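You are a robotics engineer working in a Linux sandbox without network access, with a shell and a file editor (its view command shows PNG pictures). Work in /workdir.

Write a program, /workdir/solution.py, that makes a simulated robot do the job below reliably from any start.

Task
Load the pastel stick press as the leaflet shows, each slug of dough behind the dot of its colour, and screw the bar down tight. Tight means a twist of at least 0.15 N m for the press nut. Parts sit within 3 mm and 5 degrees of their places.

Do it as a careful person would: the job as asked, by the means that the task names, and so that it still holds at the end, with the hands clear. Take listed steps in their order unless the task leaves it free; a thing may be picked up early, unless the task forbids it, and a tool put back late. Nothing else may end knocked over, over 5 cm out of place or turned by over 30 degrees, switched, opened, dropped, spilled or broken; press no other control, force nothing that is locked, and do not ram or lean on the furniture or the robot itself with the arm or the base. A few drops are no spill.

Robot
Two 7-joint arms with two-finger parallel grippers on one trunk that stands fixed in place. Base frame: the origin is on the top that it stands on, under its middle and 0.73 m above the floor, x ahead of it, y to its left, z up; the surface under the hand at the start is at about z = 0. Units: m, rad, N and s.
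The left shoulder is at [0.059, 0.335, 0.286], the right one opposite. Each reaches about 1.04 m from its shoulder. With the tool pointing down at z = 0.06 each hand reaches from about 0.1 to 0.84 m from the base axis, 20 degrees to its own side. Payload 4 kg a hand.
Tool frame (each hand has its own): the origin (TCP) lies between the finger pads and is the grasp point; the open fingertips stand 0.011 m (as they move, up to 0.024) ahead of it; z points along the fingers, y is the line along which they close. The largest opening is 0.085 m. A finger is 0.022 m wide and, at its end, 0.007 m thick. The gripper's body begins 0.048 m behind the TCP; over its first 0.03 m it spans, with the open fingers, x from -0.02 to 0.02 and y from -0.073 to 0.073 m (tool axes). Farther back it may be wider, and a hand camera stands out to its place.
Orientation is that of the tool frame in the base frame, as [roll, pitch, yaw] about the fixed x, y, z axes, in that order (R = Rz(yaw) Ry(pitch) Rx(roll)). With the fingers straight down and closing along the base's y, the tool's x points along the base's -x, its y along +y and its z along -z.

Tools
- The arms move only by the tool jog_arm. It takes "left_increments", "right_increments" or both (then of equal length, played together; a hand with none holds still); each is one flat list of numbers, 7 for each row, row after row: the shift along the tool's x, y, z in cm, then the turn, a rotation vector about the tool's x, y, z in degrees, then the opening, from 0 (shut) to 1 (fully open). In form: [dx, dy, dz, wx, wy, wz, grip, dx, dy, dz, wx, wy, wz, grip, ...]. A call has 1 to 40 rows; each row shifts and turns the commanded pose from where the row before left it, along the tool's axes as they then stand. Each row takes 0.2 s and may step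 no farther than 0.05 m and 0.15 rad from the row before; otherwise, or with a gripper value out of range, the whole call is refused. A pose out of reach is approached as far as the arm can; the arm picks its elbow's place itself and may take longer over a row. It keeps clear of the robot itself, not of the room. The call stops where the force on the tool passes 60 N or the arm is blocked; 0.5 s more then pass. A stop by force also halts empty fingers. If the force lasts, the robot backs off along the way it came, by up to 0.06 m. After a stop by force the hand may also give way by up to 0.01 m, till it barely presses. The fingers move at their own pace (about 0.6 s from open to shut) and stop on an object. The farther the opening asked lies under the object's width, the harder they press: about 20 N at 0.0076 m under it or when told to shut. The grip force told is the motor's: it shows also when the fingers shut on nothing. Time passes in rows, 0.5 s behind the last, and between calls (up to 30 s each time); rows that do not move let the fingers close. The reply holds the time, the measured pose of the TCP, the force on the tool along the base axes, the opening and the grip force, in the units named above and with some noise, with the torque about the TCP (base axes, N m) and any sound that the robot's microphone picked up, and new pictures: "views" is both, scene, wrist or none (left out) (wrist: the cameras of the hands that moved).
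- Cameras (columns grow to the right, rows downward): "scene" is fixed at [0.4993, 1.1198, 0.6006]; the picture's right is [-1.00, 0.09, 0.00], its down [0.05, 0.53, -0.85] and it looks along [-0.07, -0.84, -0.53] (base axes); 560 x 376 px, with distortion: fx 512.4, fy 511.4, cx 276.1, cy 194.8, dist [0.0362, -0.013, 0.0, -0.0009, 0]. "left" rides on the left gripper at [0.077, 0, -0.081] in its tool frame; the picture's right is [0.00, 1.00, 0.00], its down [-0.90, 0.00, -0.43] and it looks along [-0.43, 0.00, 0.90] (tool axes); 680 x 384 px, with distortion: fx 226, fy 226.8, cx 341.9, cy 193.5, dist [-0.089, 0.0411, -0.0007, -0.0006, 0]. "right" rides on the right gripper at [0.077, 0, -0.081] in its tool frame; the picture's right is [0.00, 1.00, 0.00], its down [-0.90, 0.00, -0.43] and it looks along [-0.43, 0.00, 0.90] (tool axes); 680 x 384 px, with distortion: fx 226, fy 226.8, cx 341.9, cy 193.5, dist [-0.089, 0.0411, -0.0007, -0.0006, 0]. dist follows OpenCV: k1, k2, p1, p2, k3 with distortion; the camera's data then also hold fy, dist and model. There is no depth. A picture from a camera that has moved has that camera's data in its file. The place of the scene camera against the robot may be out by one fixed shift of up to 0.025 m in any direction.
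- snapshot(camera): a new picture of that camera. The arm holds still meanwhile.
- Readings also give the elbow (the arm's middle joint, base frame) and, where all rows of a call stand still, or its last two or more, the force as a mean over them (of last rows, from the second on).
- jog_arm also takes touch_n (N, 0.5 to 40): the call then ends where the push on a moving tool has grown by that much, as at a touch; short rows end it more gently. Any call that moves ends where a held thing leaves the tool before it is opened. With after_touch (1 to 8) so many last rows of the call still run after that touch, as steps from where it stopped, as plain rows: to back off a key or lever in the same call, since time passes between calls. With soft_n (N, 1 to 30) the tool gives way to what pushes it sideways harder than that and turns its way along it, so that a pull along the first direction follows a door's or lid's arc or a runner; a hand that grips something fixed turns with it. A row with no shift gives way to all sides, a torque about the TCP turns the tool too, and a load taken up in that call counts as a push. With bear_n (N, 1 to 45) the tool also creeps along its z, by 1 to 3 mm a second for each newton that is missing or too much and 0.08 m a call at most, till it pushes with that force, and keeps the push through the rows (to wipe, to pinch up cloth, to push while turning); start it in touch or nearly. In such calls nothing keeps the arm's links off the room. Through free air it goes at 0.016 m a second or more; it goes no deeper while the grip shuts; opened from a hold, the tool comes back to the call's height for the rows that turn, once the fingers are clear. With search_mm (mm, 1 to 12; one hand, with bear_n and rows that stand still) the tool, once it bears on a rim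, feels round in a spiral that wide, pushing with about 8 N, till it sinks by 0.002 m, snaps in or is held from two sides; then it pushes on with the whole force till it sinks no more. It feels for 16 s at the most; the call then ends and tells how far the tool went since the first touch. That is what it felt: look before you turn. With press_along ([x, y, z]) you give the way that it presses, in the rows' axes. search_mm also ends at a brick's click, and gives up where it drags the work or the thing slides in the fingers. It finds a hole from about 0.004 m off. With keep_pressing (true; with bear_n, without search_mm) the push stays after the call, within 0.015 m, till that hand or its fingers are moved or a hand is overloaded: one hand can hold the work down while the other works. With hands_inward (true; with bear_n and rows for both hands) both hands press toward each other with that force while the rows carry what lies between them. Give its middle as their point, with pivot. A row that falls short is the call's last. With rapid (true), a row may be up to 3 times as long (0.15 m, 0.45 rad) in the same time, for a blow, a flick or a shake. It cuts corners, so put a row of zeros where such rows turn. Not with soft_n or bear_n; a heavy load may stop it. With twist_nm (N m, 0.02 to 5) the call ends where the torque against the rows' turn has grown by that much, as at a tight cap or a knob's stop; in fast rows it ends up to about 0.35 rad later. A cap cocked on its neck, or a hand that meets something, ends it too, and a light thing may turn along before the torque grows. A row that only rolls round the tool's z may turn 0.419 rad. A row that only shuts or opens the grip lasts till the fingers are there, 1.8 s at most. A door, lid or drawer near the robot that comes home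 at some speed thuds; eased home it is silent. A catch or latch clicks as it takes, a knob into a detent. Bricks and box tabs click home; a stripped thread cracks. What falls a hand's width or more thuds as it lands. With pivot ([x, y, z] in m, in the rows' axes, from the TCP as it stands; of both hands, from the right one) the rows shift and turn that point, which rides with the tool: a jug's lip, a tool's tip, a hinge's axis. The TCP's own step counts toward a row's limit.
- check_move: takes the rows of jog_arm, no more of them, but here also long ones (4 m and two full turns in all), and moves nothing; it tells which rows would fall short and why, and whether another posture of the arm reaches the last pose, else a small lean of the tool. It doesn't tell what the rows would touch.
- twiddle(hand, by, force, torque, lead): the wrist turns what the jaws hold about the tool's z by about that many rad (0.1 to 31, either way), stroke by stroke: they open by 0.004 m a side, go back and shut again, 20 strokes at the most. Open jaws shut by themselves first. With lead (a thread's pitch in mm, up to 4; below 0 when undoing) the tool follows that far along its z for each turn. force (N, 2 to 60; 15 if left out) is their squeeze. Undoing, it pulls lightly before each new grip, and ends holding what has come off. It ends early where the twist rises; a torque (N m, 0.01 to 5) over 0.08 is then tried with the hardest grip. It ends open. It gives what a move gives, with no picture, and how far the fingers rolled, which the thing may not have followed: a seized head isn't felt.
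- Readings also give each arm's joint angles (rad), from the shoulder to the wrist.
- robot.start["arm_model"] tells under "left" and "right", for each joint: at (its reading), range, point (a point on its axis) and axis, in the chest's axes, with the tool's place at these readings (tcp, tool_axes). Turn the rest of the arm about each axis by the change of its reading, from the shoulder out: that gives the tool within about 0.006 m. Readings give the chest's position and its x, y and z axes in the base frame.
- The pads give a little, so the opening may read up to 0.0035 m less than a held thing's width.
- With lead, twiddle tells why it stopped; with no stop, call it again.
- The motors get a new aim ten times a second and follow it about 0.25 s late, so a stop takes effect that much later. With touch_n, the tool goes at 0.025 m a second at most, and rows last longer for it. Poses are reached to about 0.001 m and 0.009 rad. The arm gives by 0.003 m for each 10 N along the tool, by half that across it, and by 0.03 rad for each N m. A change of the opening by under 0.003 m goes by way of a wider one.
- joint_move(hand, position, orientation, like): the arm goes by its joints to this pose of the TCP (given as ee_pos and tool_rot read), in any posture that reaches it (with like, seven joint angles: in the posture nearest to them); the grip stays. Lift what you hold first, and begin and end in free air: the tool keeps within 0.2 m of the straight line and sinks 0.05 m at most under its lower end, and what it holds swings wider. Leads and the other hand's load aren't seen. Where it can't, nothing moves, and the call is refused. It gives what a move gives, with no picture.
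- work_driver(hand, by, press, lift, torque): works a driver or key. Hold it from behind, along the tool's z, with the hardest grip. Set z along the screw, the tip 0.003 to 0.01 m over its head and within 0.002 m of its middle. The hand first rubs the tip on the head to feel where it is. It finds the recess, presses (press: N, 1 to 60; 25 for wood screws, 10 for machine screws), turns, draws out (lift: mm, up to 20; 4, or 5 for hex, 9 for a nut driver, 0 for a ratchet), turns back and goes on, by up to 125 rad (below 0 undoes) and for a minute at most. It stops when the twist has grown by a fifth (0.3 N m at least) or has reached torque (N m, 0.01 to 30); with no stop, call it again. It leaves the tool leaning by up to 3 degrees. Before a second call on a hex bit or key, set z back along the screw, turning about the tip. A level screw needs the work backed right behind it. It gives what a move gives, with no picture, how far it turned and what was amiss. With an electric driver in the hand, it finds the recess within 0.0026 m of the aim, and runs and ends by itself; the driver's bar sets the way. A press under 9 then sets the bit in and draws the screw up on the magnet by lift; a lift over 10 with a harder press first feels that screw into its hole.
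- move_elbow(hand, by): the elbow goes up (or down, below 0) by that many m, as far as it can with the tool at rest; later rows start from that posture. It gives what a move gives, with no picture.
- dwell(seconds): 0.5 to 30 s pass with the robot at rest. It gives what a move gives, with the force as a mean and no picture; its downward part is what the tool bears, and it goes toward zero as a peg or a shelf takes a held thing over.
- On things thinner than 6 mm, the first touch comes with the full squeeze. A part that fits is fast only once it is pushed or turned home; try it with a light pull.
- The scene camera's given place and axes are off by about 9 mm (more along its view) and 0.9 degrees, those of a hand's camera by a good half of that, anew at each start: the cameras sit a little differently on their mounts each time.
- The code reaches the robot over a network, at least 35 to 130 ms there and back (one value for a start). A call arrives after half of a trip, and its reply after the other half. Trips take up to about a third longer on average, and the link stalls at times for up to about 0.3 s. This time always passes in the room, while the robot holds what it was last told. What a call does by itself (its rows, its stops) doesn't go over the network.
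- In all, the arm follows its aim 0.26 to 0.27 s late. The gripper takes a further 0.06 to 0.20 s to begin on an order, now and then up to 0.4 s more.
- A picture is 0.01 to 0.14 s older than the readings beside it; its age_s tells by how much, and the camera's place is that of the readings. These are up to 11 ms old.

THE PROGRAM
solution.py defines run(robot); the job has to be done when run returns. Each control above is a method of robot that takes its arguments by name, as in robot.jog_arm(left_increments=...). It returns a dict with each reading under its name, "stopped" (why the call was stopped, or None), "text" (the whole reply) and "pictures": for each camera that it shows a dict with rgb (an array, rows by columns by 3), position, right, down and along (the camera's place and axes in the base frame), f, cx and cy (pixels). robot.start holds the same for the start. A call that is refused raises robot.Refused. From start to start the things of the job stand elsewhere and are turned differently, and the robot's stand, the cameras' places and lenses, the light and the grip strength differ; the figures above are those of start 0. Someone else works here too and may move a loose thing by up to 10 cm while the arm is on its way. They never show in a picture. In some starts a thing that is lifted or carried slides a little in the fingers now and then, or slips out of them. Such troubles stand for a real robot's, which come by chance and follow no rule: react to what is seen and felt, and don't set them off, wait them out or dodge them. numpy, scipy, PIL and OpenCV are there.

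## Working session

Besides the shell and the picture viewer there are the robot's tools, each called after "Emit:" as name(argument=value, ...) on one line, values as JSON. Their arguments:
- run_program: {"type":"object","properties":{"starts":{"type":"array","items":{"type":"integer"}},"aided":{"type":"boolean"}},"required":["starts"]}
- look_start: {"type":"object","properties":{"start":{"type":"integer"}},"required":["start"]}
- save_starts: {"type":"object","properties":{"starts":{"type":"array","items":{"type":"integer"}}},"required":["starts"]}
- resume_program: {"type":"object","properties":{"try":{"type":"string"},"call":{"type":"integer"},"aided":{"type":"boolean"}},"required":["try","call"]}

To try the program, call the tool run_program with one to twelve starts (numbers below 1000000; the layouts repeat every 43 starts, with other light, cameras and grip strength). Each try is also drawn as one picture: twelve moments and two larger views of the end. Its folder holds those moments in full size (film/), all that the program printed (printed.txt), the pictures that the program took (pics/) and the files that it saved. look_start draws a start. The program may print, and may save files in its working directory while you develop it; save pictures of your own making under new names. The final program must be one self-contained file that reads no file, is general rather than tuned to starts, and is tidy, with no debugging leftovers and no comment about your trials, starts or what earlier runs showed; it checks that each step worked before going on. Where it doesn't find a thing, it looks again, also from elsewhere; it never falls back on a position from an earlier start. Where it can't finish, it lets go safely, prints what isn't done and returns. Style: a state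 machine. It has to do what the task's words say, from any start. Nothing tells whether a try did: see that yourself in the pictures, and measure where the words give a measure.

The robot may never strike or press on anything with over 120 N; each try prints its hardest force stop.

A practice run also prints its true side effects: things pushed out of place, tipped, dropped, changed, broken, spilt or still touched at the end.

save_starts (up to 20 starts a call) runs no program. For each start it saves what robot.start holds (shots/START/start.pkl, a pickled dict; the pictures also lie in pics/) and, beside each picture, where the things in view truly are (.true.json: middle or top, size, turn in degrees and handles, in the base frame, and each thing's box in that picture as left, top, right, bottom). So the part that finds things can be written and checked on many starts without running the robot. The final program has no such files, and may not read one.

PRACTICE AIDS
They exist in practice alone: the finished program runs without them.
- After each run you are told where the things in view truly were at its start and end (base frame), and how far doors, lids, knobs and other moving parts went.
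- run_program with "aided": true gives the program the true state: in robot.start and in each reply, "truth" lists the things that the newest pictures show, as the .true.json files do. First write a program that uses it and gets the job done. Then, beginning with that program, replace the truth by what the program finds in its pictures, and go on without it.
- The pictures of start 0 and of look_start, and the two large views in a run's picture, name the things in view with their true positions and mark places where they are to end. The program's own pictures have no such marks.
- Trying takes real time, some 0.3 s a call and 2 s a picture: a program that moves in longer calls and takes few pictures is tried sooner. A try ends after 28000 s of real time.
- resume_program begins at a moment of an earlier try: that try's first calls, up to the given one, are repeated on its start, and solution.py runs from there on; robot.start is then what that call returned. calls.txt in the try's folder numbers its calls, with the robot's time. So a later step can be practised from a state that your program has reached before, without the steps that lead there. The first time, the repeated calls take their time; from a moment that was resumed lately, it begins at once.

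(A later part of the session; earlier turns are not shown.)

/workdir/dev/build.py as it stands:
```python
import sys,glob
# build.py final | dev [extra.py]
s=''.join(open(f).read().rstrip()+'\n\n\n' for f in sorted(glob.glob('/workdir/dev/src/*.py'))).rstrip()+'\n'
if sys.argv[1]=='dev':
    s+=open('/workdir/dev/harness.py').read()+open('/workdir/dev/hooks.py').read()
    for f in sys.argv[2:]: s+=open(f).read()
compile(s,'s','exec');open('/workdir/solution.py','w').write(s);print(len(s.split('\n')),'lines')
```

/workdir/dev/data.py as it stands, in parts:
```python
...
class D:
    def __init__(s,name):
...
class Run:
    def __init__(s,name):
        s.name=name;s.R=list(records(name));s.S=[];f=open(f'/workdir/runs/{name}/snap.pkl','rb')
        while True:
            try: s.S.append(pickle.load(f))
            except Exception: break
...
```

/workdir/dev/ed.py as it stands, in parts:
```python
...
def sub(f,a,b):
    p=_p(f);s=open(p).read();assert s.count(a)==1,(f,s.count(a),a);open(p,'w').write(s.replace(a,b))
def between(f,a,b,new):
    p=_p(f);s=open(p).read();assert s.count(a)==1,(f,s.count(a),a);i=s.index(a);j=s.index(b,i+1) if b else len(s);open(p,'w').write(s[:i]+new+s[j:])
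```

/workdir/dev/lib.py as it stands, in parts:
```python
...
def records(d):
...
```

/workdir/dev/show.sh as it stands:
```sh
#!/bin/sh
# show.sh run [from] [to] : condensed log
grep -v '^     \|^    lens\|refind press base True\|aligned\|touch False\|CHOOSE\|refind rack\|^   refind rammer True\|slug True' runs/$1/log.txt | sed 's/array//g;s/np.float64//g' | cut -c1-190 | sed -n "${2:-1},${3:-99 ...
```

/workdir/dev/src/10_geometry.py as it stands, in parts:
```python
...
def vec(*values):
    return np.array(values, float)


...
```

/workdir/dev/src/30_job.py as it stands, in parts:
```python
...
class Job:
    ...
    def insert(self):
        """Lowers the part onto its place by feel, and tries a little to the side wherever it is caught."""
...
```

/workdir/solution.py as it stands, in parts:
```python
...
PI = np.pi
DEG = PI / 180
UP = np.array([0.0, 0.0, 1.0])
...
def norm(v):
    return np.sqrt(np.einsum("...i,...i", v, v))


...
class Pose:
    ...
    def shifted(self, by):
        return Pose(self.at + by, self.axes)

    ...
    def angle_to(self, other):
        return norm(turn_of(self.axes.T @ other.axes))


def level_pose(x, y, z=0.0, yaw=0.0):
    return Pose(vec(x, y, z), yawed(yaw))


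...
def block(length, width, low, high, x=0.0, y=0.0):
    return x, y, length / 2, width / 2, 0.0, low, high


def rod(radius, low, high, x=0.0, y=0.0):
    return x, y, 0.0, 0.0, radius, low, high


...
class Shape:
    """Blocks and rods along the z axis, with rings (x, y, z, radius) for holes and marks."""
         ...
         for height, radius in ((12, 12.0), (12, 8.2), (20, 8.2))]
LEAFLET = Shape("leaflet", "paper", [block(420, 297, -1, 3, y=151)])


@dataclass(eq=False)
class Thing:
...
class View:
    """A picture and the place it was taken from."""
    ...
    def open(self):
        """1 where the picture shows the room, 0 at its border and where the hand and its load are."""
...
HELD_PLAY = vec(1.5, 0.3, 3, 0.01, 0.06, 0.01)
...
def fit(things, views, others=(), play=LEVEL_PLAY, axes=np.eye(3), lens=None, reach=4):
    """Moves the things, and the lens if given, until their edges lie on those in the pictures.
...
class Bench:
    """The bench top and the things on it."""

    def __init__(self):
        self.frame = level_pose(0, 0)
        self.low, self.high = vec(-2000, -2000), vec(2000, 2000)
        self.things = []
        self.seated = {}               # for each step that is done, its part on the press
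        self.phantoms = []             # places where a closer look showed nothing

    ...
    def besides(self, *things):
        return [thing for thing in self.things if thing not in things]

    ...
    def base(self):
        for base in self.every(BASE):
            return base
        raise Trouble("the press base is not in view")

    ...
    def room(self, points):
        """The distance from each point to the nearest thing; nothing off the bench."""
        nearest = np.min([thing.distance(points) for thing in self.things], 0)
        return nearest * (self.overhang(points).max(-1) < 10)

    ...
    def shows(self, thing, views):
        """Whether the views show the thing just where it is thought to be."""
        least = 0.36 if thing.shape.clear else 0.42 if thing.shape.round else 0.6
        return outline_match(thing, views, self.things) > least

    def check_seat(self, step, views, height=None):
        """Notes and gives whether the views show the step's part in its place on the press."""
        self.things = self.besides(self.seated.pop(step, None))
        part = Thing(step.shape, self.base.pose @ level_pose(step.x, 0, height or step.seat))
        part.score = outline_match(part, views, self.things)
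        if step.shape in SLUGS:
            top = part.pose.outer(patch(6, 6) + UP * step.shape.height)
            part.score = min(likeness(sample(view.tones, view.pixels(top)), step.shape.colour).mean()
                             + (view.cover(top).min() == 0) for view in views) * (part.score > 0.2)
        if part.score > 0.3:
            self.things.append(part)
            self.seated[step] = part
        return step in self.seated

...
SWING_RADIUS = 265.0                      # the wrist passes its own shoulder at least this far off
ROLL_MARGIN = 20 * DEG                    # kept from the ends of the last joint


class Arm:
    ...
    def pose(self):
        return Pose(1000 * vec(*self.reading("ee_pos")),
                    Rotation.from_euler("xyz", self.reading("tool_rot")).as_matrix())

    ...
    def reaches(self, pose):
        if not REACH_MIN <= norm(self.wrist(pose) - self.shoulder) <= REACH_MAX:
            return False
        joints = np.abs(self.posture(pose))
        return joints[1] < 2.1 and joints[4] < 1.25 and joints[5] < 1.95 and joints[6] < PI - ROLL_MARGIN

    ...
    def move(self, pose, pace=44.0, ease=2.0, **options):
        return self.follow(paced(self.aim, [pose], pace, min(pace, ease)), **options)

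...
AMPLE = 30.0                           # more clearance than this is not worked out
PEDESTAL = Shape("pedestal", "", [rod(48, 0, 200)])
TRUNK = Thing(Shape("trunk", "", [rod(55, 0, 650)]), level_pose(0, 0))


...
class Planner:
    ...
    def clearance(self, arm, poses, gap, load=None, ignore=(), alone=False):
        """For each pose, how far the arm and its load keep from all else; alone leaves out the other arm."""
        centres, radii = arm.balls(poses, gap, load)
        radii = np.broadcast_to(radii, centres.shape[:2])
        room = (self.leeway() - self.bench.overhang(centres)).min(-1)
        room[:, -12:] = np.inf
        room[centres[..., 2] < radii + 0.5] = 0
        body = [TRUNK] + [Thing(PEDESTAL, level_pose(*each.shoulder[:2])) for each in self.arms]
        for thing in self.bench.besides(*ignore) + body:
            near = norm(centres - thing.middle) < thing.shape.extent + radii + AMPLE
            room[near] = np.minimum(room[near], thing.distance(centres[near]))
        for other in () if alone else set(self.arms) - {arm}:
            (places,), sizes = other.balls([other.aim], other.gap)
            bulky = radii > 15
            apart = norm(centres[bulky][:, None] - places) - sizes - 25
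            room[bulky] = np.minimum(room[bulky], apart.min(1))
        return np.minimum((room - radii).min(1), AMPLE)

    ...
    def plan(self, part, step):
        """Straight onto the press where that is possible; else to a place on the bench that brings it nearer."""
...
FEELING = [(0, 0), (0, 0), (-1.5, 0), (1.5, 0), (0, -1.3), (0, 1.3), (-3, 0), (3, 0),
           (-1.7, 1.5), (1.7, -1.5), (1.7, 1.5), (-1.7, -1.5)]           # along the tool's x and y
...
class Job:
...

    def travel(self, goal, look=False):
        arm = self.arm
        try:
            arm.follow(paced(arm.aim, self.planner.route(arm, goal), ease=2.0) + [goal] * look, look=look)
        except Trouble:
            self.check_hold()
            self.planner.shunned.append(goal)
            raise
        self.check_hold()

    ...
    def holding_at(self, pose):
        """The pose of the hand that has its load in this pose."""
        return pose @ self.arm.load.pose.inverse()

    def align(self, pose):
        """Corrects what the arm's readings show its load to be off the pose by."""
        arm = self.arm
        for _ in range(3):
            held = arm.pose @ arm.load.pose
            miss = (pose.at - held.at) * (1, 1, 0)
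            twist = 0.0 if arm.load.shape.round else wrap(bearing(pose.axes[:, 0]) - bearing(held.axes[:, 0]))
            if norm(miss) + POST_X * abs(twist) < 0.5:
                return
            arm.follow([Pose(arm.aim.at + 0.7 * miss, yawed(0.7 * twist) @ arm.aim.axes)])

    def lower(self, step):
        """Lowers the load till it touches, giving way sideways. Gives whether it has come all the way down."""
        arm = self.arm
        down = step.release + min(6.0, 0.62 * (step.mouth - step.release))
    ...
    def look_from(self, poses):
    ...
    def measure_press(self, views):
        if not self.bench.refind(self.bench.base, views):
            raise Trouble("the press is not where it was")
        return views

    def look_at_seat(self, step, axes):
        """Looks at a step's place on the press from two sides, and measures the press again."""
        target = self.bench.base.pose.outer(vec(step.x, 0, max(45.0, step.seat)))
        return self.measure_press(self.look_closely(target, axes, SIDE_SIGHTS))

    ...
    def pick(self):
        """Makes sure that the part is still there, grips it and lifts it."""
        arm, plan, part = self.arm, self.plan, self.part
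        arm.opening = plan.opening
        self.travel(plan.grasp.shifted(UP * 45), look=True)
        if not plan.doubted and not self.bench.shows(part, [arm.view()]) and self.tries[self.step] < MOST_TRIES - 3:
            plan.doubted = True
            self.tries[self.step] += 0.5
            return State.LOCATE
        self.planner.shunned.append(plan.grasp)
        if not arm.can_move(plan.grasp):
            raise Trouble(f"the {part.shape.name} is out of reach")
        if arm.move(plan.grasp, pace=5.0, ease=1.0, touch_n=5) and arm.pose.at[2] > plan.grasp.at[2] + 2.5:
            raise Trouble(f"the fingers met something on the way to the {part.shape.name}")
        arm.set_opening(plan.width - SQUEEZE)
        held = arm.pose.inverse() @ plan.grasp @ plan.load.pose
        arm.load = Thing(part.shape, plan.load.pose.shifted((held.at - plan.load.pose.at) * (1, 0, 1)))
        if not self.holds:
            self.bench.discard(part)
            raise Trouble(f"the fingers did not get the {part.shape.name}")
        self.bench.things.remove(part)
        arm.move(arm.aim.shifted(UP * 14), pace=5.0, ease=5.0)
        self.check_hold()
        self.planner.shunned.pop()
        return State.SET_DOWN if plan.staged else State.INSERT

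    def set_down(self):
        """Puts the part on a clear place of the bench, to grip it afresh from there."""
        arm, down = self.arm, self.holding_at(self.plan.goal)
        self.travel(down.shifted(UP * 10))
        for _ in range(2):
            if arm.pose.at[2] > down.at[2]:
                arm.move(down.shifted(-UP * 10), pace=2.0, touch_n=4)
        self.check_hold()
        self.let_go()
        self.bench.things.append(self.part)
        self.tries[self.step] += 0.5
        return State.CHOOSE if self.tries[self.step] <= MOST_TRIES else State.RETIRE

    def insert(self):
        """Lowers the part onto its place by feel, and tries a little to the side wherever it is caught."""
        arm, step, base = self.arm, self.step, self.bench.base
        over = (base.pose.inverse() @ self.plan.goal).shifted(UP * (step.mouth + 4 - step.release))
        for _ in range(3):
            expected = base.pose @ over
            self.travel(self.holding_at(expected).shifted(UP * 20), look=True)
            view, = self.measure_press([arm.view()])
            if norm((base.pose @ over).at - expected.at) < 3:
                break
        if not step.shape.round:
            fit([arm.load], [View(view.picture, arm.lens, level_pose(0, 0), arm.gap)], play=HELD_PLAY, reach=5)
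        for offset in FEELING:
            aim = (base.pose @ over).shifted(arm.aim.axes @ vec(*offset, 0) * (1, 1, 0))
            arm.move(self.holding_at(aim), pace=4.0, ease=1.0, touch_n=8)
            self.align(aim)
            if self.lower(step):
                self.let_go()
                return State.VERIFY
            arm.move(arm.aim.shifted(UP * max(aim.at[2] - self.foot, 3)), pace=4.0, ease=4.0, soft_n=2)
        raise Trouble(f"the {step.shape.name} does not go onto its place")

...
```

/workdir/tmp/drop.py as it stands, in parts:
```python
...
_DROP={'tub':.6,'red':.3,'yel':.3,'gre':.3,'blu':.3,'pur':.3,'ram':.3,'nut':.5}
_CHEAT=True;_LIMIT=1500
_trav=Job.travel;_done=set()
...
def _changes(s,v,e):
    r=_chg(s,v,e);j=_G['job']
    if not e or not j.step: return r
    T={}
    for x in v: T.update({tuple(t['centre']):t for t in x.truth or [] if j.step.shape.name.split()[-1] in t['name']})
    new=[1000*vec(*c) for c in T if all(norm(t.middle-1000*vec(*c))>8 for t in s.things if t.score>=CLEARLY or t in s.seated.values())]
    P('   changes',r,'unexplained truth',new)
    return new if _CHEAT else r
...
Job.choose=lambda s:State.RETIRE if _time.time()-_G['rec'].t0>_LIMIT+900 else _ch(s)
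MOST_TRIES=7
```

View /workdir/tmp/a.png

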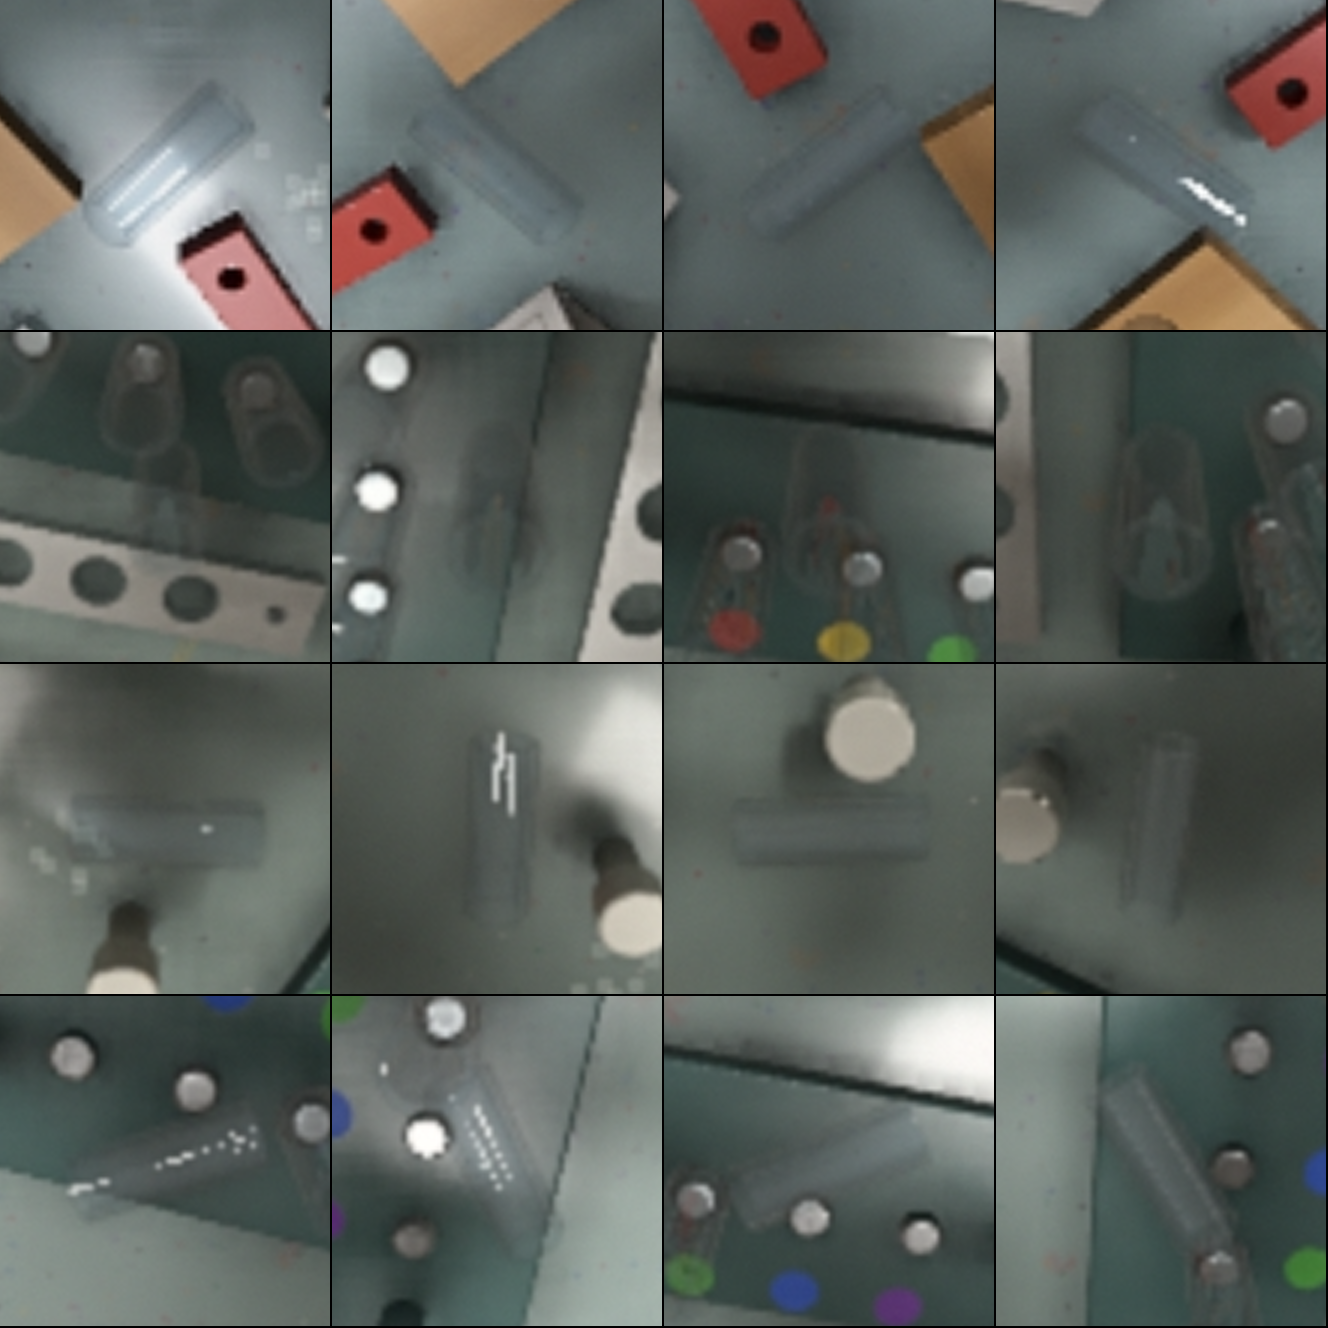

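```bash
cd /workdir; sed -i 's/slug True/slug True\\|seat tube . 4\\|RECOVER\\|VERIFY/' dev/show.sh; for s in 25 18; do echo == $s; dev/show.sh 021_start$s 4; done; dev/show.sh 021_start10 | tail -22;dev/show.sh 021_start24 | tail -16
```

```text
== 25
[20 102s r325] LOCATE tube 1
   refind tube True [467.5 599.   30. ] 0.67 err[ 0.5 -0.  -0. ]
   plan left [467.5 599.   60.2] pitch 0 open 46.2 cost 6 
[24 113s r334] PICK tube 1
   held gap 20.8 [ 0.1  0.  59.6] err[-0.   0.  -0.2]
[29 122s r341] INSERT tube 1
   seat tube 1 2 0.63
[36 141s r357] LOCATE tube 2
   refind tube True [672.4 339.6  30. ] 0.48 err[ 0.4  0.6 -0. ]
   refind bar True [510.3 217.3   7. ] 0.71 
   refind tube True [538.9 276.9  29.3] 0.45 err[-133.1  -62.1   -0.7]
   plan left [672.4 339.6  60.2] pitch 0 open 46.2 cost 6 
[39 150s r365] PICK tube 2
   DOUBT 0.33 err[ 0.4  0.6 -0. ]
[40 154s r367] LOCATE tube 2
   refind tube True [672.2 339.7  30. ] 0.54 err[ 0.2  0.7 -0. ]
   refind bar True [510.3 217.3   7. ] 0.71 
   plan left [672.2 339.7  60.2] pitch 0 open 46.2 cost 6 
[45 166s r377] PICK tube 2
   held gap 22.4 [-0.2  0.  59.8] err[-0.2  0.3  0.1]
[50 174s r384] INSERT tube 2
   FORCED DROP tube 2 2 16 [558.6 353.4 173. ]
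!!! [52] insert tube 2: the tube has left the fingers
[54 182s r387] INSPECT tube 2
[59 204s r401] SURVEY tube 2
   changes [] unexplained truth [([761., 423.,  30.]), ([728., 393.,  30.])]
[74 256s r537] LOCATE tube 2
   refind tube True [673.4 339.9  30. ] 0.54 err[ 0.4 -0.1 -0. ]
   refind tube True [728.  392.5  30. ] 0.42 err[ 0.  -0.5 -0. ]
   plan left [673.4 339.9  60.2] pitch 0 open 46.2 cost 6 
[77 295s r558] PICK tube 2
   DOUBT 0.29 err[ 0.4 -0.1 -0. ]
[78 299s r561] LOCATE tube 2
   refind tube True [673.2 339.9  30. ] 0.54 err[ 0.2 -0.1 -0. ]
   refind tube True [728.3 392.3  30. ] 0.42 err[ 0.3 -0.7 -0. ]
   plan left [673.2 339.9  60.2] pitch 0 open 46.2 cost 6 
[81 306s r569] PICK tube 2
   held gap 22.4 [-0.1  0.  60.5] err[ 0.1 -0.3 -0.3]
[86 316s r576] INSERT tube 2
   touch True [0.2 0.1 1.7] foot 15.7 F [-0.6, 0.8, 1.0]
   seat tube 2 2 0.48
[93 333s r589] LOCATE tube 3
   refind tube True [318.3 429.1  30. ] 0.67 err[ 0.3  0.1 -0. ]
   plan left [318.3 429.1  60.2] pitch 0 open 46.2 cost 6 
[96 342s r597] PICK tube 3
   DOUBT 0.29 err[ 0.3  0.1 -0. ]
[97 345s r600] LOCATE tube 3
   refind tube True [318.8 429.   30. ] 0.67 err[ 0.8  0.  -0. ]
   plan left [318.8 429.   60.2] pitch 0 open 46.2 cost 6 
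[100 354s r607] PICK tube 3
   held gap 21.5 [-0.   0.  60.5] err[-0.1 -0.4  0.2]
[105 364s r614] INSERT tube 3
   touch True [0.1 0.1 2.7] foot 16.3 F [-0.6, -0.1, 0.5]
   seat tube 3 2 0.61
[112 380s r628] SEARCH tube 4
   examine [761. 423.  30.] 4 [(([762.5, 423.1,  32. ]), ([-0.1,  0. ,  1. ]), (0.32), 'err[1.5 0.1 2. ]')]
   examine [728. 393.  30.] 4 [(([727.8, 392.5,  30.6]), ([-0., -0.,  1.]), (0.32), 'err[-0.2 -0.5  0.6]')]
   examine [562.1 305.4  11.3] 4 [(([564.3, 308.1,   8.9]), ([ 0.7,  0.7, -0. ]), (0.25), 'err[126.3 -88.9 -37.1]')]
[124 430s r665] LOCATE tube 4
   refind tube True [727.7 392.3  30. ] 0.49 err[-0.3 -0.7 -0. ]
!!! [129] locate tube 4: the tube needs another approach
[130 446s r679] LOCATE tube 4
   refind tube True [727.6 392.4  30. ] 0.49 err[-0.4 -0.6 -0. ]
   plan left [727.6 392.4  60.2] pitch 0 open 46.2 cost 6 
[135 457s r687] PICK tube 4
   DOUBT 0.31 err[-0.4 -0.6 -0. ]
[136 460s r689] LOCATE tube 4
   refind tube True [727.6 392.3  30. ] 0.49 err[-0.4 -0.7 -0. ]
   plan left [727.6 392.3  60.2] pitch 0 open 46.2 cost 6 
[139 468s r696] PICK tube 4
   touch True [ 0.8  0.4 15.7] foot None F [0.2, 0.3, 1.0]
!!! [142] pick tube 4: the fingers met something on the way to the tube
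[143 476s r701] LOCATE tube 4
   refind tube True [659.4 482.2  31.1] 0.57 err[-68.6  89.2   1.1]
!!! [146] locate tube 4: the tube needs another approach
[147 487s r710] LOCATE tube 4
   refind tube True [728.2 392.7  30. ] 0.57 err[ 0.2 -0.3 -0. ]
!!! [150] locate tube 4: the tube needs another approach
[151 498s r718] LOCATE tube 4
   refind tube True [727.1 392.   30.4] 0.57 err[-0.9 -1.   0.4]
   plan left [727.5 392.6  60.6] pitch -1 open 46.2 cost 6 
[154 506s r725] PICK tube 4
   held gap 22.6 [-0.6 -0.  60.3] err[-0.5 -1.2 -0.1]
[159 516s r731] INSERT tube 4
   FORCED DROP tube 4 9 18 [356.4 315.2 136.6]
!!! [161] insert tube 4: the tube has left the fingers
[163 523s r736] INSPECT tube 4
   seat tube 4 2 False
[174 566s r805] SURVEY tube 4
   changes [] unexplained truth [([761., 423.,  30.]), ([480., 330.,  11.])]
[191 630s r941] SEARCH tube 5
   examine [761. 423.  30.] 4 [(([761.1, 422.7,  30.3]), ([-0., -0.,  1.]), (0.31), 'err[ 0.1 -0.3  0.3]')]
   examine [480. 330.  11.] 4 [(([480.2, 329.7,  11.6]), ([0.9, 0.3, 0. ]), (0.21), 'err[ 0.2 -0.3  0.6] tilt90')]
   examine [549.5 294.1  13.5] 4 [(([550.4, 295.4,  32.8]), ([-0.1, -0.1,  1. ]), (0.19), 'err[ 70.4 -34.6  21.8] tilt90')]
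[203 712s r990] LOCATE tube 5
   refind tube True [760.6 422.8  30. ] 0.43 err[-0.4 -0.2 -0. ]
   plan left [757.7 424.5  59.8] pitch -12 open 46.2 cost 9 
[208 726s r1000] PICK tube 5
   held gap 22.0 [ 8.3  0.  59. ] err[0.1 0.5 0.4]
[213 736s r1006] INSERT tube 5
   FORCED DROP tube 5 2 23 [671.5 394.6 167.2]
!!! [215] insert tube 5: the tube has left the fingers
[217 742s r1010] INSPECT tube 5
[221 759s r1021] SURVEY tube 5
   changes [] unexplained truth [([761., 424.,  30.]), ([480., 330.,  11.])]
[238 821s r1129] SEARCH tube 5
   examine [761. 424.  30.] 4 [(([761.1, 423.5,  30. ]), ([-0., -0.,  1.]), (0.3), 'err[ 0.1 -0.5  0. ]')]
   examine [480. 330.  11.] 4 [(([490.5, 309.7,  20.3]), ([-0.4,  0.8,  0.4]), (0.3), 'err[ 10.5 -20.3   9.3] tilt90')]
!!! [246] search tube 5: the left hand has no clear way
[247 888s r1166] SURVEY tube 5
[263 937s r1237] SEARCH tube 5
   examine [545.3 289.8  10. ] 4 [(([564.9, 308. ,   9.4]), ([ 0.7,  0.7, -0. ]), (0.23), 'err[ 84.9 -22.   -1.6] tilt90')]
!!! [268] search tube 5: no tube is in view and in reach
[269 993s r1267] SURVEY tube 5
[284 1040s r1346] SEARCH tube 5
   examine [517.7 263.6  10.5] 4 [(([518. , 264.9,  31.7]), ([-0.2, -0. ,  1. ]), (0.2), 'err[ 38.  -65.1  20.7] tilt90')]
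!!! [288] search tube 5: no tube is in view and in reach
[289 1089s r1369] SURVEY tube 5
[304 1136s r1464] SEARCH tube 5
   examine [561.7 434.5  11.7] 4 [(([562.2, 435. ,   6. ]), ([ 0.7,  0.7, -0. ]), (0.3), 'err[ 82.2 105.   -5. ] tilt90')]
[308 1184s r1491] LOCATE tube 5
   refind tube True [578.  457.4  45.9] 0.43 err[140.   60.4  -0.1]
!!! [313] locate tube 5: the tube needs another approach
[314 1210s r1508] LOCATE tube 5
   refind tube False [578.  457.4  45.9] 0.43 err[140.   60.4  -0.1]
!!! [317] locate tube 5: the tube is not where it was seen
[318 1221s r1518] INSPECT tube 5
[324 1240s r1530] SURVEY tube 5
   changes [] unexplained truth [([761., 424.,  30.]), ([480., 330.,  11.])]
[340 1296s r1631] SEARCH tube 5
   examine [761. 424.  30.] 4 [(([762.1, 423.1,  30.2]), ([-0.1,  0. ,  1. ]), (0.33), 'err[ 1.1 -0.9  0.2]')]
   examine [480. 330.  11.] 4 [(([479.6, 329.4,  11.5]), ([0.9, 0.3, 0. ]), (0.2), 'err[-0.4 -0.6  0.5] tilt90')]
   examine [521.1 266.6  12.9] 4 [(([547.6, 291.5,  11.9]), ([0.7, 0.7, 0.1]), (0.3), 'err[ 67.6 -38.5   0.9] tilt90')]
[352 1378s r1673] LOCATE tube 5
   refind tube True [651.9 479.5  31.5] 0.53 err[-109.1   55.5    1.5]
!!! [355] locate tube 5: the tube needs another approach
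[356 1390s r1682] LOCATE tube 5
   refind tube False [651.9 479.5  31.5] 0.53 err[-109.1   55.5    1.5]
!!! [361] locate tube 5: the tube is not where it was seen
[361 1402s r1691] RETIRE tube 5
END 362 1405.5 1693
== 18
[18 94s r283] LOCATE tube 1
   refind tube True [552.8 701.9  30. ] 0.62 err[-0.2 -0.1 -0. ]
   plan left [552.8 701.9  60.2] pitch 0 open 46.2 cost 6 
[23 108s r292] PICK tube 1
   held gap 21.8 [ 0.2 -0.  60.4] err[-0.7  0.2 -0.3]
[28 118s r298] INSERT tube 1
   seat tube 1 2 0.58
[37 138s r315] LOCATE tube 2
   refind tube True [746.3 493.3  30. ] 0.52 err[ 0.3  0.3 -0. ]
   refind guide plate True [561.7 433.3   5. ] 0.69 
   refind bar True [620.4 391.4   7. ] 0.67 
   plan left [744.  490.9  59.8] pitch 12 open 46.2 cost 9 
[40 146s r322] PICK tube 2
   held gap 22.1 [-9.5 -0.  59.7] err[-0.3 -0.5 -0.2]
[45 156s r329] INSERT tube 2
   FORCED DROP tube 2 1 15 [673.2 504.4 170.3]
!!! [47] insert tube 2: the tube has left the fingers
[49 163s r332] INSPECT tube 2
   seat tube 2 2 0.36
[58 194s r352] SURVEY tube 2
   changes [] unexplained truth [([741., 521.,  19.]), ([682., 580.,  34.])]
[74 244s r501] LOCATE tube 3
   refind tube True [824.2 562.3  30. ] 0.6 err[-0.8  0.3 -0. ]
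   refind tube True [862.6 515.8  30. ] 0.45 err[-0.4 -0.2 -0. ]
   plan left [817.8 564.   58.8] pitch -24 open 46.2 cost 15 
[78 290s r525] PICK tube 3
   held gap 22.0 [17.4  0.  56.5] err[-0.5  0.3 -0.2]
[83 301s r531] INSERT tube 3
   FORCED DROP tube 3 37 45 [490.5 502.2 120.4]
!!! [85] insert tube 3: the tube has left the fingers
[87 314s r539] INSPECT tube 3
[93 333s r553] SURVEY tube 3
   changes [] unexplained truth [([741., 521.,  19.]), ([543., 517.,  26.]), ([682., 580.,  34.])]
[109 384s r658] LOCATE tube 3
   refind tube True [863.7 515.8  30. ] 0.45 err[ 0.7 -0.2 -0. ]
   plan left [854.2 525.3  53. ] pitch -56 open 46.2 cost 55 
[112 427s r679] PICK tube 3
   held gap 22.3 [36.9  0.  41.7] err[ 0.4 -0.7 -0.5]
[117 437s r685] INSERT tube 3
   seat tube 3 2 0.37
[126 461s r706] SEARCH tube 4
   examine [741. 521.  19.] 4 [(([741.6, 507.2,  17.5]), ([-0.7,  0.7,  0.1]), (0.22), 'err[  0.6 -13.8  -1.5] tilt74')]
   examine [543. 517.  26.] 4 [(([558.5, 539.3,  23.1]), ([-0.9,  0.3, -0.3]), (0.17), 'err[15.5 22.3 -2.9] tilt90')]
   examine [682. 580.  34.] 4 [(([682. , 580. ,  33.4]), ([ 0., -0.,  1.]), (0.5), 'err[ 0.  -0.  -0.6]')]
[140 519s r742] LOCATE tube 4
   refind tube True [682.2 580.6  34. ] 0.52 err[ 0.2  0.6 -0. ]
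   refind guide plate True [561.3 433.    5. ] 0.69 
   plan left [682.2 580.6  64.2] pitch 0 open 46.2 cost 6 
[145 532s r781] PICK tube 4
   held gap 21.7 [-0.1 -0.  60.7] err[-0.7 -0.1 -0.4]
[150 542s r792] INSERT tube 4
   touch True [0.2 0.6 2. ] foot 16.1 F [0.3, -0.2, 0.5]
   seat tube 4 2 0.64
[158 561s r809] SEARCH tube 5
!!! [159] search tube 5: no tube is in view and in reach
[159 563s r810] SURVEY tube 5
[172 608s r912] SEARCH tube 5
  [173 jog_arm] ["left hand out of reach, approached as far as the arm can: row 8 (row 8: the arm would meet the robot's body; short by 0.014 m and 0.105 rad)"]
!!! [173] search tube 5: the left arm stopped: row 8 (row 8: the arm would meet the robot's body; short by 0.014 m and 0.105 rad)
[173 641s r927] SURVEY tube 5
[189 694s r1007] SEARCH tube 5
   examine [665.5 604.6  11. ] 4 [(([653.8, 591.1,  26.7]), ([ 0. , -0.1,  1. ]), (0.16), 'err[-87.2  70.1   7.7] tilt74')]
!!! [193] search tube 5: no tube is in view and in reach
[194 744s r1032] SURVEY tube 5
[208 792s r1119] SEARCH tube 5
   examine [741.4 519.7  17.9] 4 [(([736. , 501.9,  21. ]), ([-0.6,  0.8,  0.1]), (0.17), 'err[ -5.  -19.1   2. ] tilt74')]
!!! [212] search tube 5: no tube is in view and in reach
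[213 841s r1144] SURVEY tube 5
[228 892s r1225] SEARCH tube 5
!!! [228] search tube 5: no tube is in view and in reach
[228 892s r1225] SURVEY tube 5
[243 973s r1321] SEARCH tube 5
  [247 jog_arm] ["left hand out of reach, approached as far as the arm can: row 10 (row 10: the arm would meet the robot's body; short by 0.017 m and 0.122 rad)"]
!!! [247] search tube 5: the left arm stopped: row 10 (row 10: the arm would meet the robot's body; short by 0.017 m and 0.122 rad)
[248 1025s r1346] SURVEY tube 5
REFUSED joint_move it found no way there; nothing moved
  [251 jog_arm] ['left hand out of reach, approached as far as the arm can: row 4 (row 4: joint 1, 6 at its end (1 is at the shoulder); short by 0.025 m and 0.087 rad)']
!!! [251] survey tube 5: the left arm stopped: row 4 (row 4: joint 1, 6 at its end (1 is at the shoulder); short by 0.025 m and 0.087 rad)
[251 1032s r1353] SURVEY tube 5
REFUSED joint_move it found no way there; nothing moved
REFUSED joint_move it found no way there; nothing moved
  [254 jog_arm] ['left hand out of reach, approached as far as the arm can: row 1 (row 1: joint 1, 6 at its end (1 is at the shoulder); short by 0.013 m and 0.035 rad)']
!!! [254] survey tube 5: the left arm stopped: row 1 (row 1: joint 1, 6 at its end (1 is at the shoulder); short by 0.013 m and 0.035 rad)
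[254 1036s r1359] RETIRE tube 5
END 255 1036.7 1360
   held gap 35.7 [ 1.   0.  25.5] 
[214 672s r809] INSERT guide plate
  [215 jog_arm] ['stopped in row 7 (right hand): the held thing left the tool; the commanded pose is now the measured one']
!!! [215] insert guide plate: the guide plate has left the fingers
[217 676s r812] INSPECT guide plate
   seat guide plate 4 False
[222 698s r826] SURVEY guide plate
   changes [] unexplained truth []
[235 739s r900] LOCATE guide plate
   refind guide plate True [ 413.9 -464.2    5. ] 0.68 
   refind bar True [ 324.9 -501.4    7. ] 0.68 
   plan right [ 413.9 -464.2   25. ] pitch 0 open 60.0 cost 7 
[238 781s r920] PICK guide plate
   held gap 36.0 [-0.7  0.  24.3] 
[243 790s r926] INSERT guide plate
   refind press base False [ 482.9 -397.9   67. ] 0.69 err[-0.1  0.1  0. ]
!!! [244] insert guide plate: the press is not where it was
[244 794s r933] RETIRE guide plate
[244 794s r933] SET_DOWN guide plate
   touch True [-1.  -0.7 10.1] foot 0.1 F [-0.2, 0.0, -2.1]
   touch True [-0.3 -0.5 10.2] foot 0.2 F [-0.7, -0.1, -1.5]
END 250 807.7 941
[220 741s r935] LOCATE guide plate
   refind guide plate True [481.2 525.1   8.5] 0.69 
   plan left [481.4 525.   28.5] pitch 1 open 60.0 cost 9 
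[223 750s r942] PICK guide plate
   held gap 36.0 [-0.3  0.  25.3] 
[228 760s r949] INSERT guide plate
  [229 jog_arm] ['stopped in row 14 (left hand): the held thing left the tool; the commanded pose is now the measured one']
!!! [229] insert guide plate: the guide plate has left the fingers
[231 766s r954] INSPECT guide plate
   seat guide plate 4 False
[236 787s r967] SURVEY guide plate
   changes [] unexplained truth []
[250 830s r1025] SEARCH guide plate
!!! [250] search guide plate: no guide plate is in view and in reach
[250 830s r1025] RETIRE guide plate
END 251 857.5 1035
```

```bash
cd /workdir; cat dev/ed.py; cat > tmp/t2.py <<'E'
import sys;sys.path.insert(0,'dev')
from data import *
R=list(records('021_start18'))
print([t for t in R[74][2]['truth'] if 'tube' in t['name'] and t['tilt']][:1])
for i in list(range(170,175))+list(range(243,258)):
    n,kw,r=R[i]
    if isinstance(r,dict): print(i,n,vec(*r['left_ee_pos'])*1000,vec(*r['left_tool_rot']),vec(*r['left_joint angles']),len(kw.get('left_increments',[]))//7)
    else: print(i,n,kw)
E
python3 tmp/t2.py
```

```text
import glob
def _p(f): return glob.glob('/workdir/dev/src/'+f+'*')[0] if f[0].isdigit() else f
def sub(f,a,b):
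    p=_p(f);s=open(p).read();assert s.count(a)==1,(f,s.count(a),a);open(p,'w').write(s.replace(a,b))
def between(f,a,b,new):
    p=_p(f);s=open(p).read();assert s.count(a)==1,(f,s.count(a),a);i=s.index(a);j=s.index(b,i+1) if b else len(s);open(p,'w').write(s[:i]+new+s[j:])
[{'name': 'mould tube', 'centre': [0.741, 0.521, 0.019], 'size': [0.023, 0.023, 0.06], 'yaw': 66.0, 'tilt': 74, 'foot_top_z': [-0.003, 0.04]}]
170 jog_arm [540.5 161.6 324. ] [-3.14  0.   -1.9 ] [ 0.16  0.51 -0.32  1.16  0.16  1.5   1.45] 14
171 jog_arm [460.2 331.6 324.6] [-3.14 -0.01 -1.57] [-0.18  0.23 -0.22  1.54  0.04  1.37  1.53] 12
172 jog_arm [335.  236.9 324.1] [ 3.14  0.   -2.86] [-0.11 -0.03 -0.42  1.83 -0.01  1.34  2.55] 17
173 jog_arm [186.8 307.1 268.7] [-3.14 -0.   -2.04] [-0.3  -0.44 -0.24  2.28 -0.11  1.29  2.15] 35
174 jog_arm [187.3 308.  329. ] [-3.14  0.   -2.04] [-0.3  -0.47 -0.21  2.1  -0.1   1.5   2.15] 5
243 jog_arm [676.3 257.2 323.6] [-3.14 -0.    2.42] [ 0.1   0.85 -0.06  0.5   0.05  1.8  -2.55] 19
244 jog_arm [156.9 406.5 144.9] [3.14 0.3  0.98] [-1.32  0.13 -0.55  2.45  0.    0.87 -0.22] 20
245 jog_arm [178.8 295.7 144. ] [-3.14  0.3  -0.58] [-0.53  0.25 -1.08  2.44  0.29  0.91 -0.2 ] 19
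246 jog_arm [ 35.8 245.1 188.6] [-3.14  0.3  -2.25] [ 1.46 -0.12 -0.52  2.45  0.03  1.09  0.27] 19
247 jog_arm [-20.8 361.8 189. ] [3.14 0.3  2.95] [ 2.94 -0.12 -0.41  2.45 -0.06  1.1   0.03] 17
248 jog_arm [-22.2 360.7 200.2] [3.14 0.29 2.95] [ 2.92 -0.15 -0.41  2.42 -0.06  1.16  0.05] 2
249 jog_arm [-22.  360.3 330.6] [3.14 0.29 2.95] [ 2.66 -0.37 -0.45  2.07 -0.08  1.7   0.28] 7
250 jog_arm [158.1 601.  324.8] [-3.13 -0.    2.8 ] [ 2.85 -0.95 -0.89  1.82 -0.73  1.93 -0.3 ] 15
251 joint_move {'hand': 'left', 'position': [np.float64(0.15856434151725546), np.float64(0.6017340048725917), np.float64(0.32489999999999997)], 'like': [np.float64(-1.2213551221689873), np.float64(-0.03746125804722296), np.float64(0.0), np.float64(1.8394123075323656), np.float64(-0.0015292022532555904), np.float64(1.3429428632132103), np.float64(-1.5735494275817588)], 'orientation': [np.float64(-3.1382952442918097), np.float64(-0.0014976130061741255), np.float64(2.7945541947604897)]}
252 jog_arm [227.6 550.3 322.7] [3.14 0.   2.49] [ 3.06 -1.05 -0.76  1.86 -0.74  2.05 -0.11] 12
253 joint_move {'hand': 'left', 'position': [np.float64(0.2276), np.float64(0.5502999999999999), np.float64(0.3227)], 'like': [np.float64(-0.9206577670076506), np.float64(-0.06940259272033646), np.float64(0.0), np.float64(1.8761946816199926), np.float64(7.298838118341422e-06), np.float64(1.333207926904673), np.float64(-1.5663405207906906)], 'orientation': [np.float64(3.14), np.float64(0.0), np.float64(2.4870000000000005)]}
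254 jog_arm [224.2 552.  330.2] [-3.14  0.    2.49] [ 3.05 -1.03 -0.76  1.84 -0.73  2.06 -0.11] 1
255 jog_arm [234.6 559.5 327.1] [-3.14  0.    2.49] [ 3.06 -1.04 -0.79  1.82 -0.77  2.05 -0.15] 5
256 joint_move {'hand': 'left', 'position': [np.float64(0.23606832291833632), np.float64(0.5593524524215072), np.float64(0.32605)], 'like': [np.float64(-0.9173587966388335), np.float64(-0.04017046458173913), np.float64(0.0), np.float64(1.8382136423635336), np.float64(0.0010261009021277356), np.float64(1.34384663392087), np.float64(-1.5682891886052874)], 'orientation': [np.float64(-3.1412978872900985), np.float64(0.0010004623720123451), np.float64(2.485879160620635)]}
257 jog_arm [234.6 559.5 327.2] [-3.14  0.    2.49] [ 3.06 -1.04 -0.79  1.82 -0.77  2.05 -0.15] 10
```

```bash
cd /workdir; cat > tmp/e.py <<'E'
exec(open('dev/ed.py').read())
sub('20','return joints[1] < 2.1 and joints[4] < 1.25 and joints[5] < 1.95 and joints[6] < PI - ROLL_MARGIN','return bool(np.all(joints < JOINT_ROOM))')
sub('20','''ROLL_MARGIN = 20 * DEG                    # kept from the ends of the last joint
''','''JOINT_ROOM = vec(2.0, 2.1, 1, 2.6, 1.25, 1.95, 2.8)       # how far each joint is let turn
''')
sub('25','''PEDESTAL = Shape("pedestal", "", [rod(48, 0, 200)])
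TRUNK = Thing(Shape("trunk", "", [rod(55, 0, 650)]), level_pose(0, 0))
''','')
sub('12','''LEAFLET = Shape("leaflet", "paper", [block(420, 297, -1, 3, y=151)])
''','''LEAFLET = Shape("leaflet", "paper", [block(420, 297, -1, 3, y=151)])
PEDESTAL = Shape("pedestal", "", [rod(48, 0, 200), rod(80, 200, 400)])
TRUNK = Shape("trunk", "", [rod(55, 0, 650)])
''')
sub('25','''        body = [TRUNK] + [Thing(PEDESTAL, level_pose(*each.shoulder[:2])) for each in self.arms]
        for thing in self.bench.besides(*ignore) + body:
            near = norm(centres - thing.middle) < thing.shape.extent + radii + AMPLE
''','''        for thing in self.bench.besides(*ignore) + self.bench.fixtures:
            near = norm(centres - thing.middle) < thing.shape.extent + radii + AMPLE
            near[:, -12:] &= thing.shape is not PEDESTAL
''')
sub('19','''    def __init__(self):
''','''    def __init__(self, shoulders):
        self.fixtures = [Thing(TRUNK, level_pose(0, 0))] + [Thing(PEDESTAL, level_pose(*at[:2])) for at in shoulders]
''')
sub('19','for thing in self.things], 0)','for thing in self.things + self.fixtures], 0)')
sub('30','Bench()','Bench([arm.shoulder for arm in self.arms])')
s=open('dev/data.py').read().replace('Bench()','Bench([vec(59,335,286),vec(59,-335,286)])');open('dev/data.py','w').write(s)
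between('30','''        for _ in range(3):
            expected = base.pose @ over''','        for offset in FEELING','''        for _ in range(3):
            expected = base.pose @ over
            if step.shape.round:
                views = self.measure_press(self.look_from([self.holding_at(expected).shifted(UP * 20)]))
            else:
                views = self.look_at_seat(step, self.holding_at(expected).axes)
                fit([arm.load], [View(views[-1].picture, arm.lens, level_pose(0, 0), arm.gap)], play=HELD_PLAY, reach=5)
            if norm((base.pose @ over).at - expected.at) < 3:
                break
        self.travel(self.holding_at(base.pose @ over).shifted(UP * 20))
''')
sub('30','''    def travel(self, goal, look=False):
        arm = self.arm
''','''    def travel(self, goal, look=False):
        arm = self.arm
        if not look and norm(goal.at - arm.aim.at) + 100 * goal.angle_to(arm.aim) < 5:
            return
''')
sub('30','''        if arm.move(plan.grasp, pace=5.0, ease=1.0, touch_n=5) and arm.pose.at[2] > plan.grasp.at[2] + 2.5:
''','''        if all(arm.move(plan.grasp, pace=5.0, ease=1.0, touch_n=5) and arm.pose.at[2] > plan.grasp.at[2] + 2.5
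               for _ in range(2)):
''')
sub('30','''        self.bench.things.append(self.part)
        self.tries''','''        if not self.part.shape.round:
            self.part.pose = self.plan.goal
        self.bench.things.append(self.part)
        self.tries''')
sub('19','if part.score > 0.3:','if part.score > (0.42 if step.shape.clear else 0.3):')
sub('19','least = 0.36 if','least = 0.27 if')
E
python3 tmp/e.py; sed -i "s/^_DROP=.*/_DROP={}/; s/if not e or not j.step: return r/if not j.step: j.step=STEPS[0]/; s/MOST_TRIES=7/MOST_TRIES=5/; s/_LIMIT=1500/_LIMIT=2200/" tmp/drop.py; python3 dev/build.py dev tmp/drop.py; python3 -c "import ast;ast.parse(open('solution.py').read())"
```

```text
1983 lines
```

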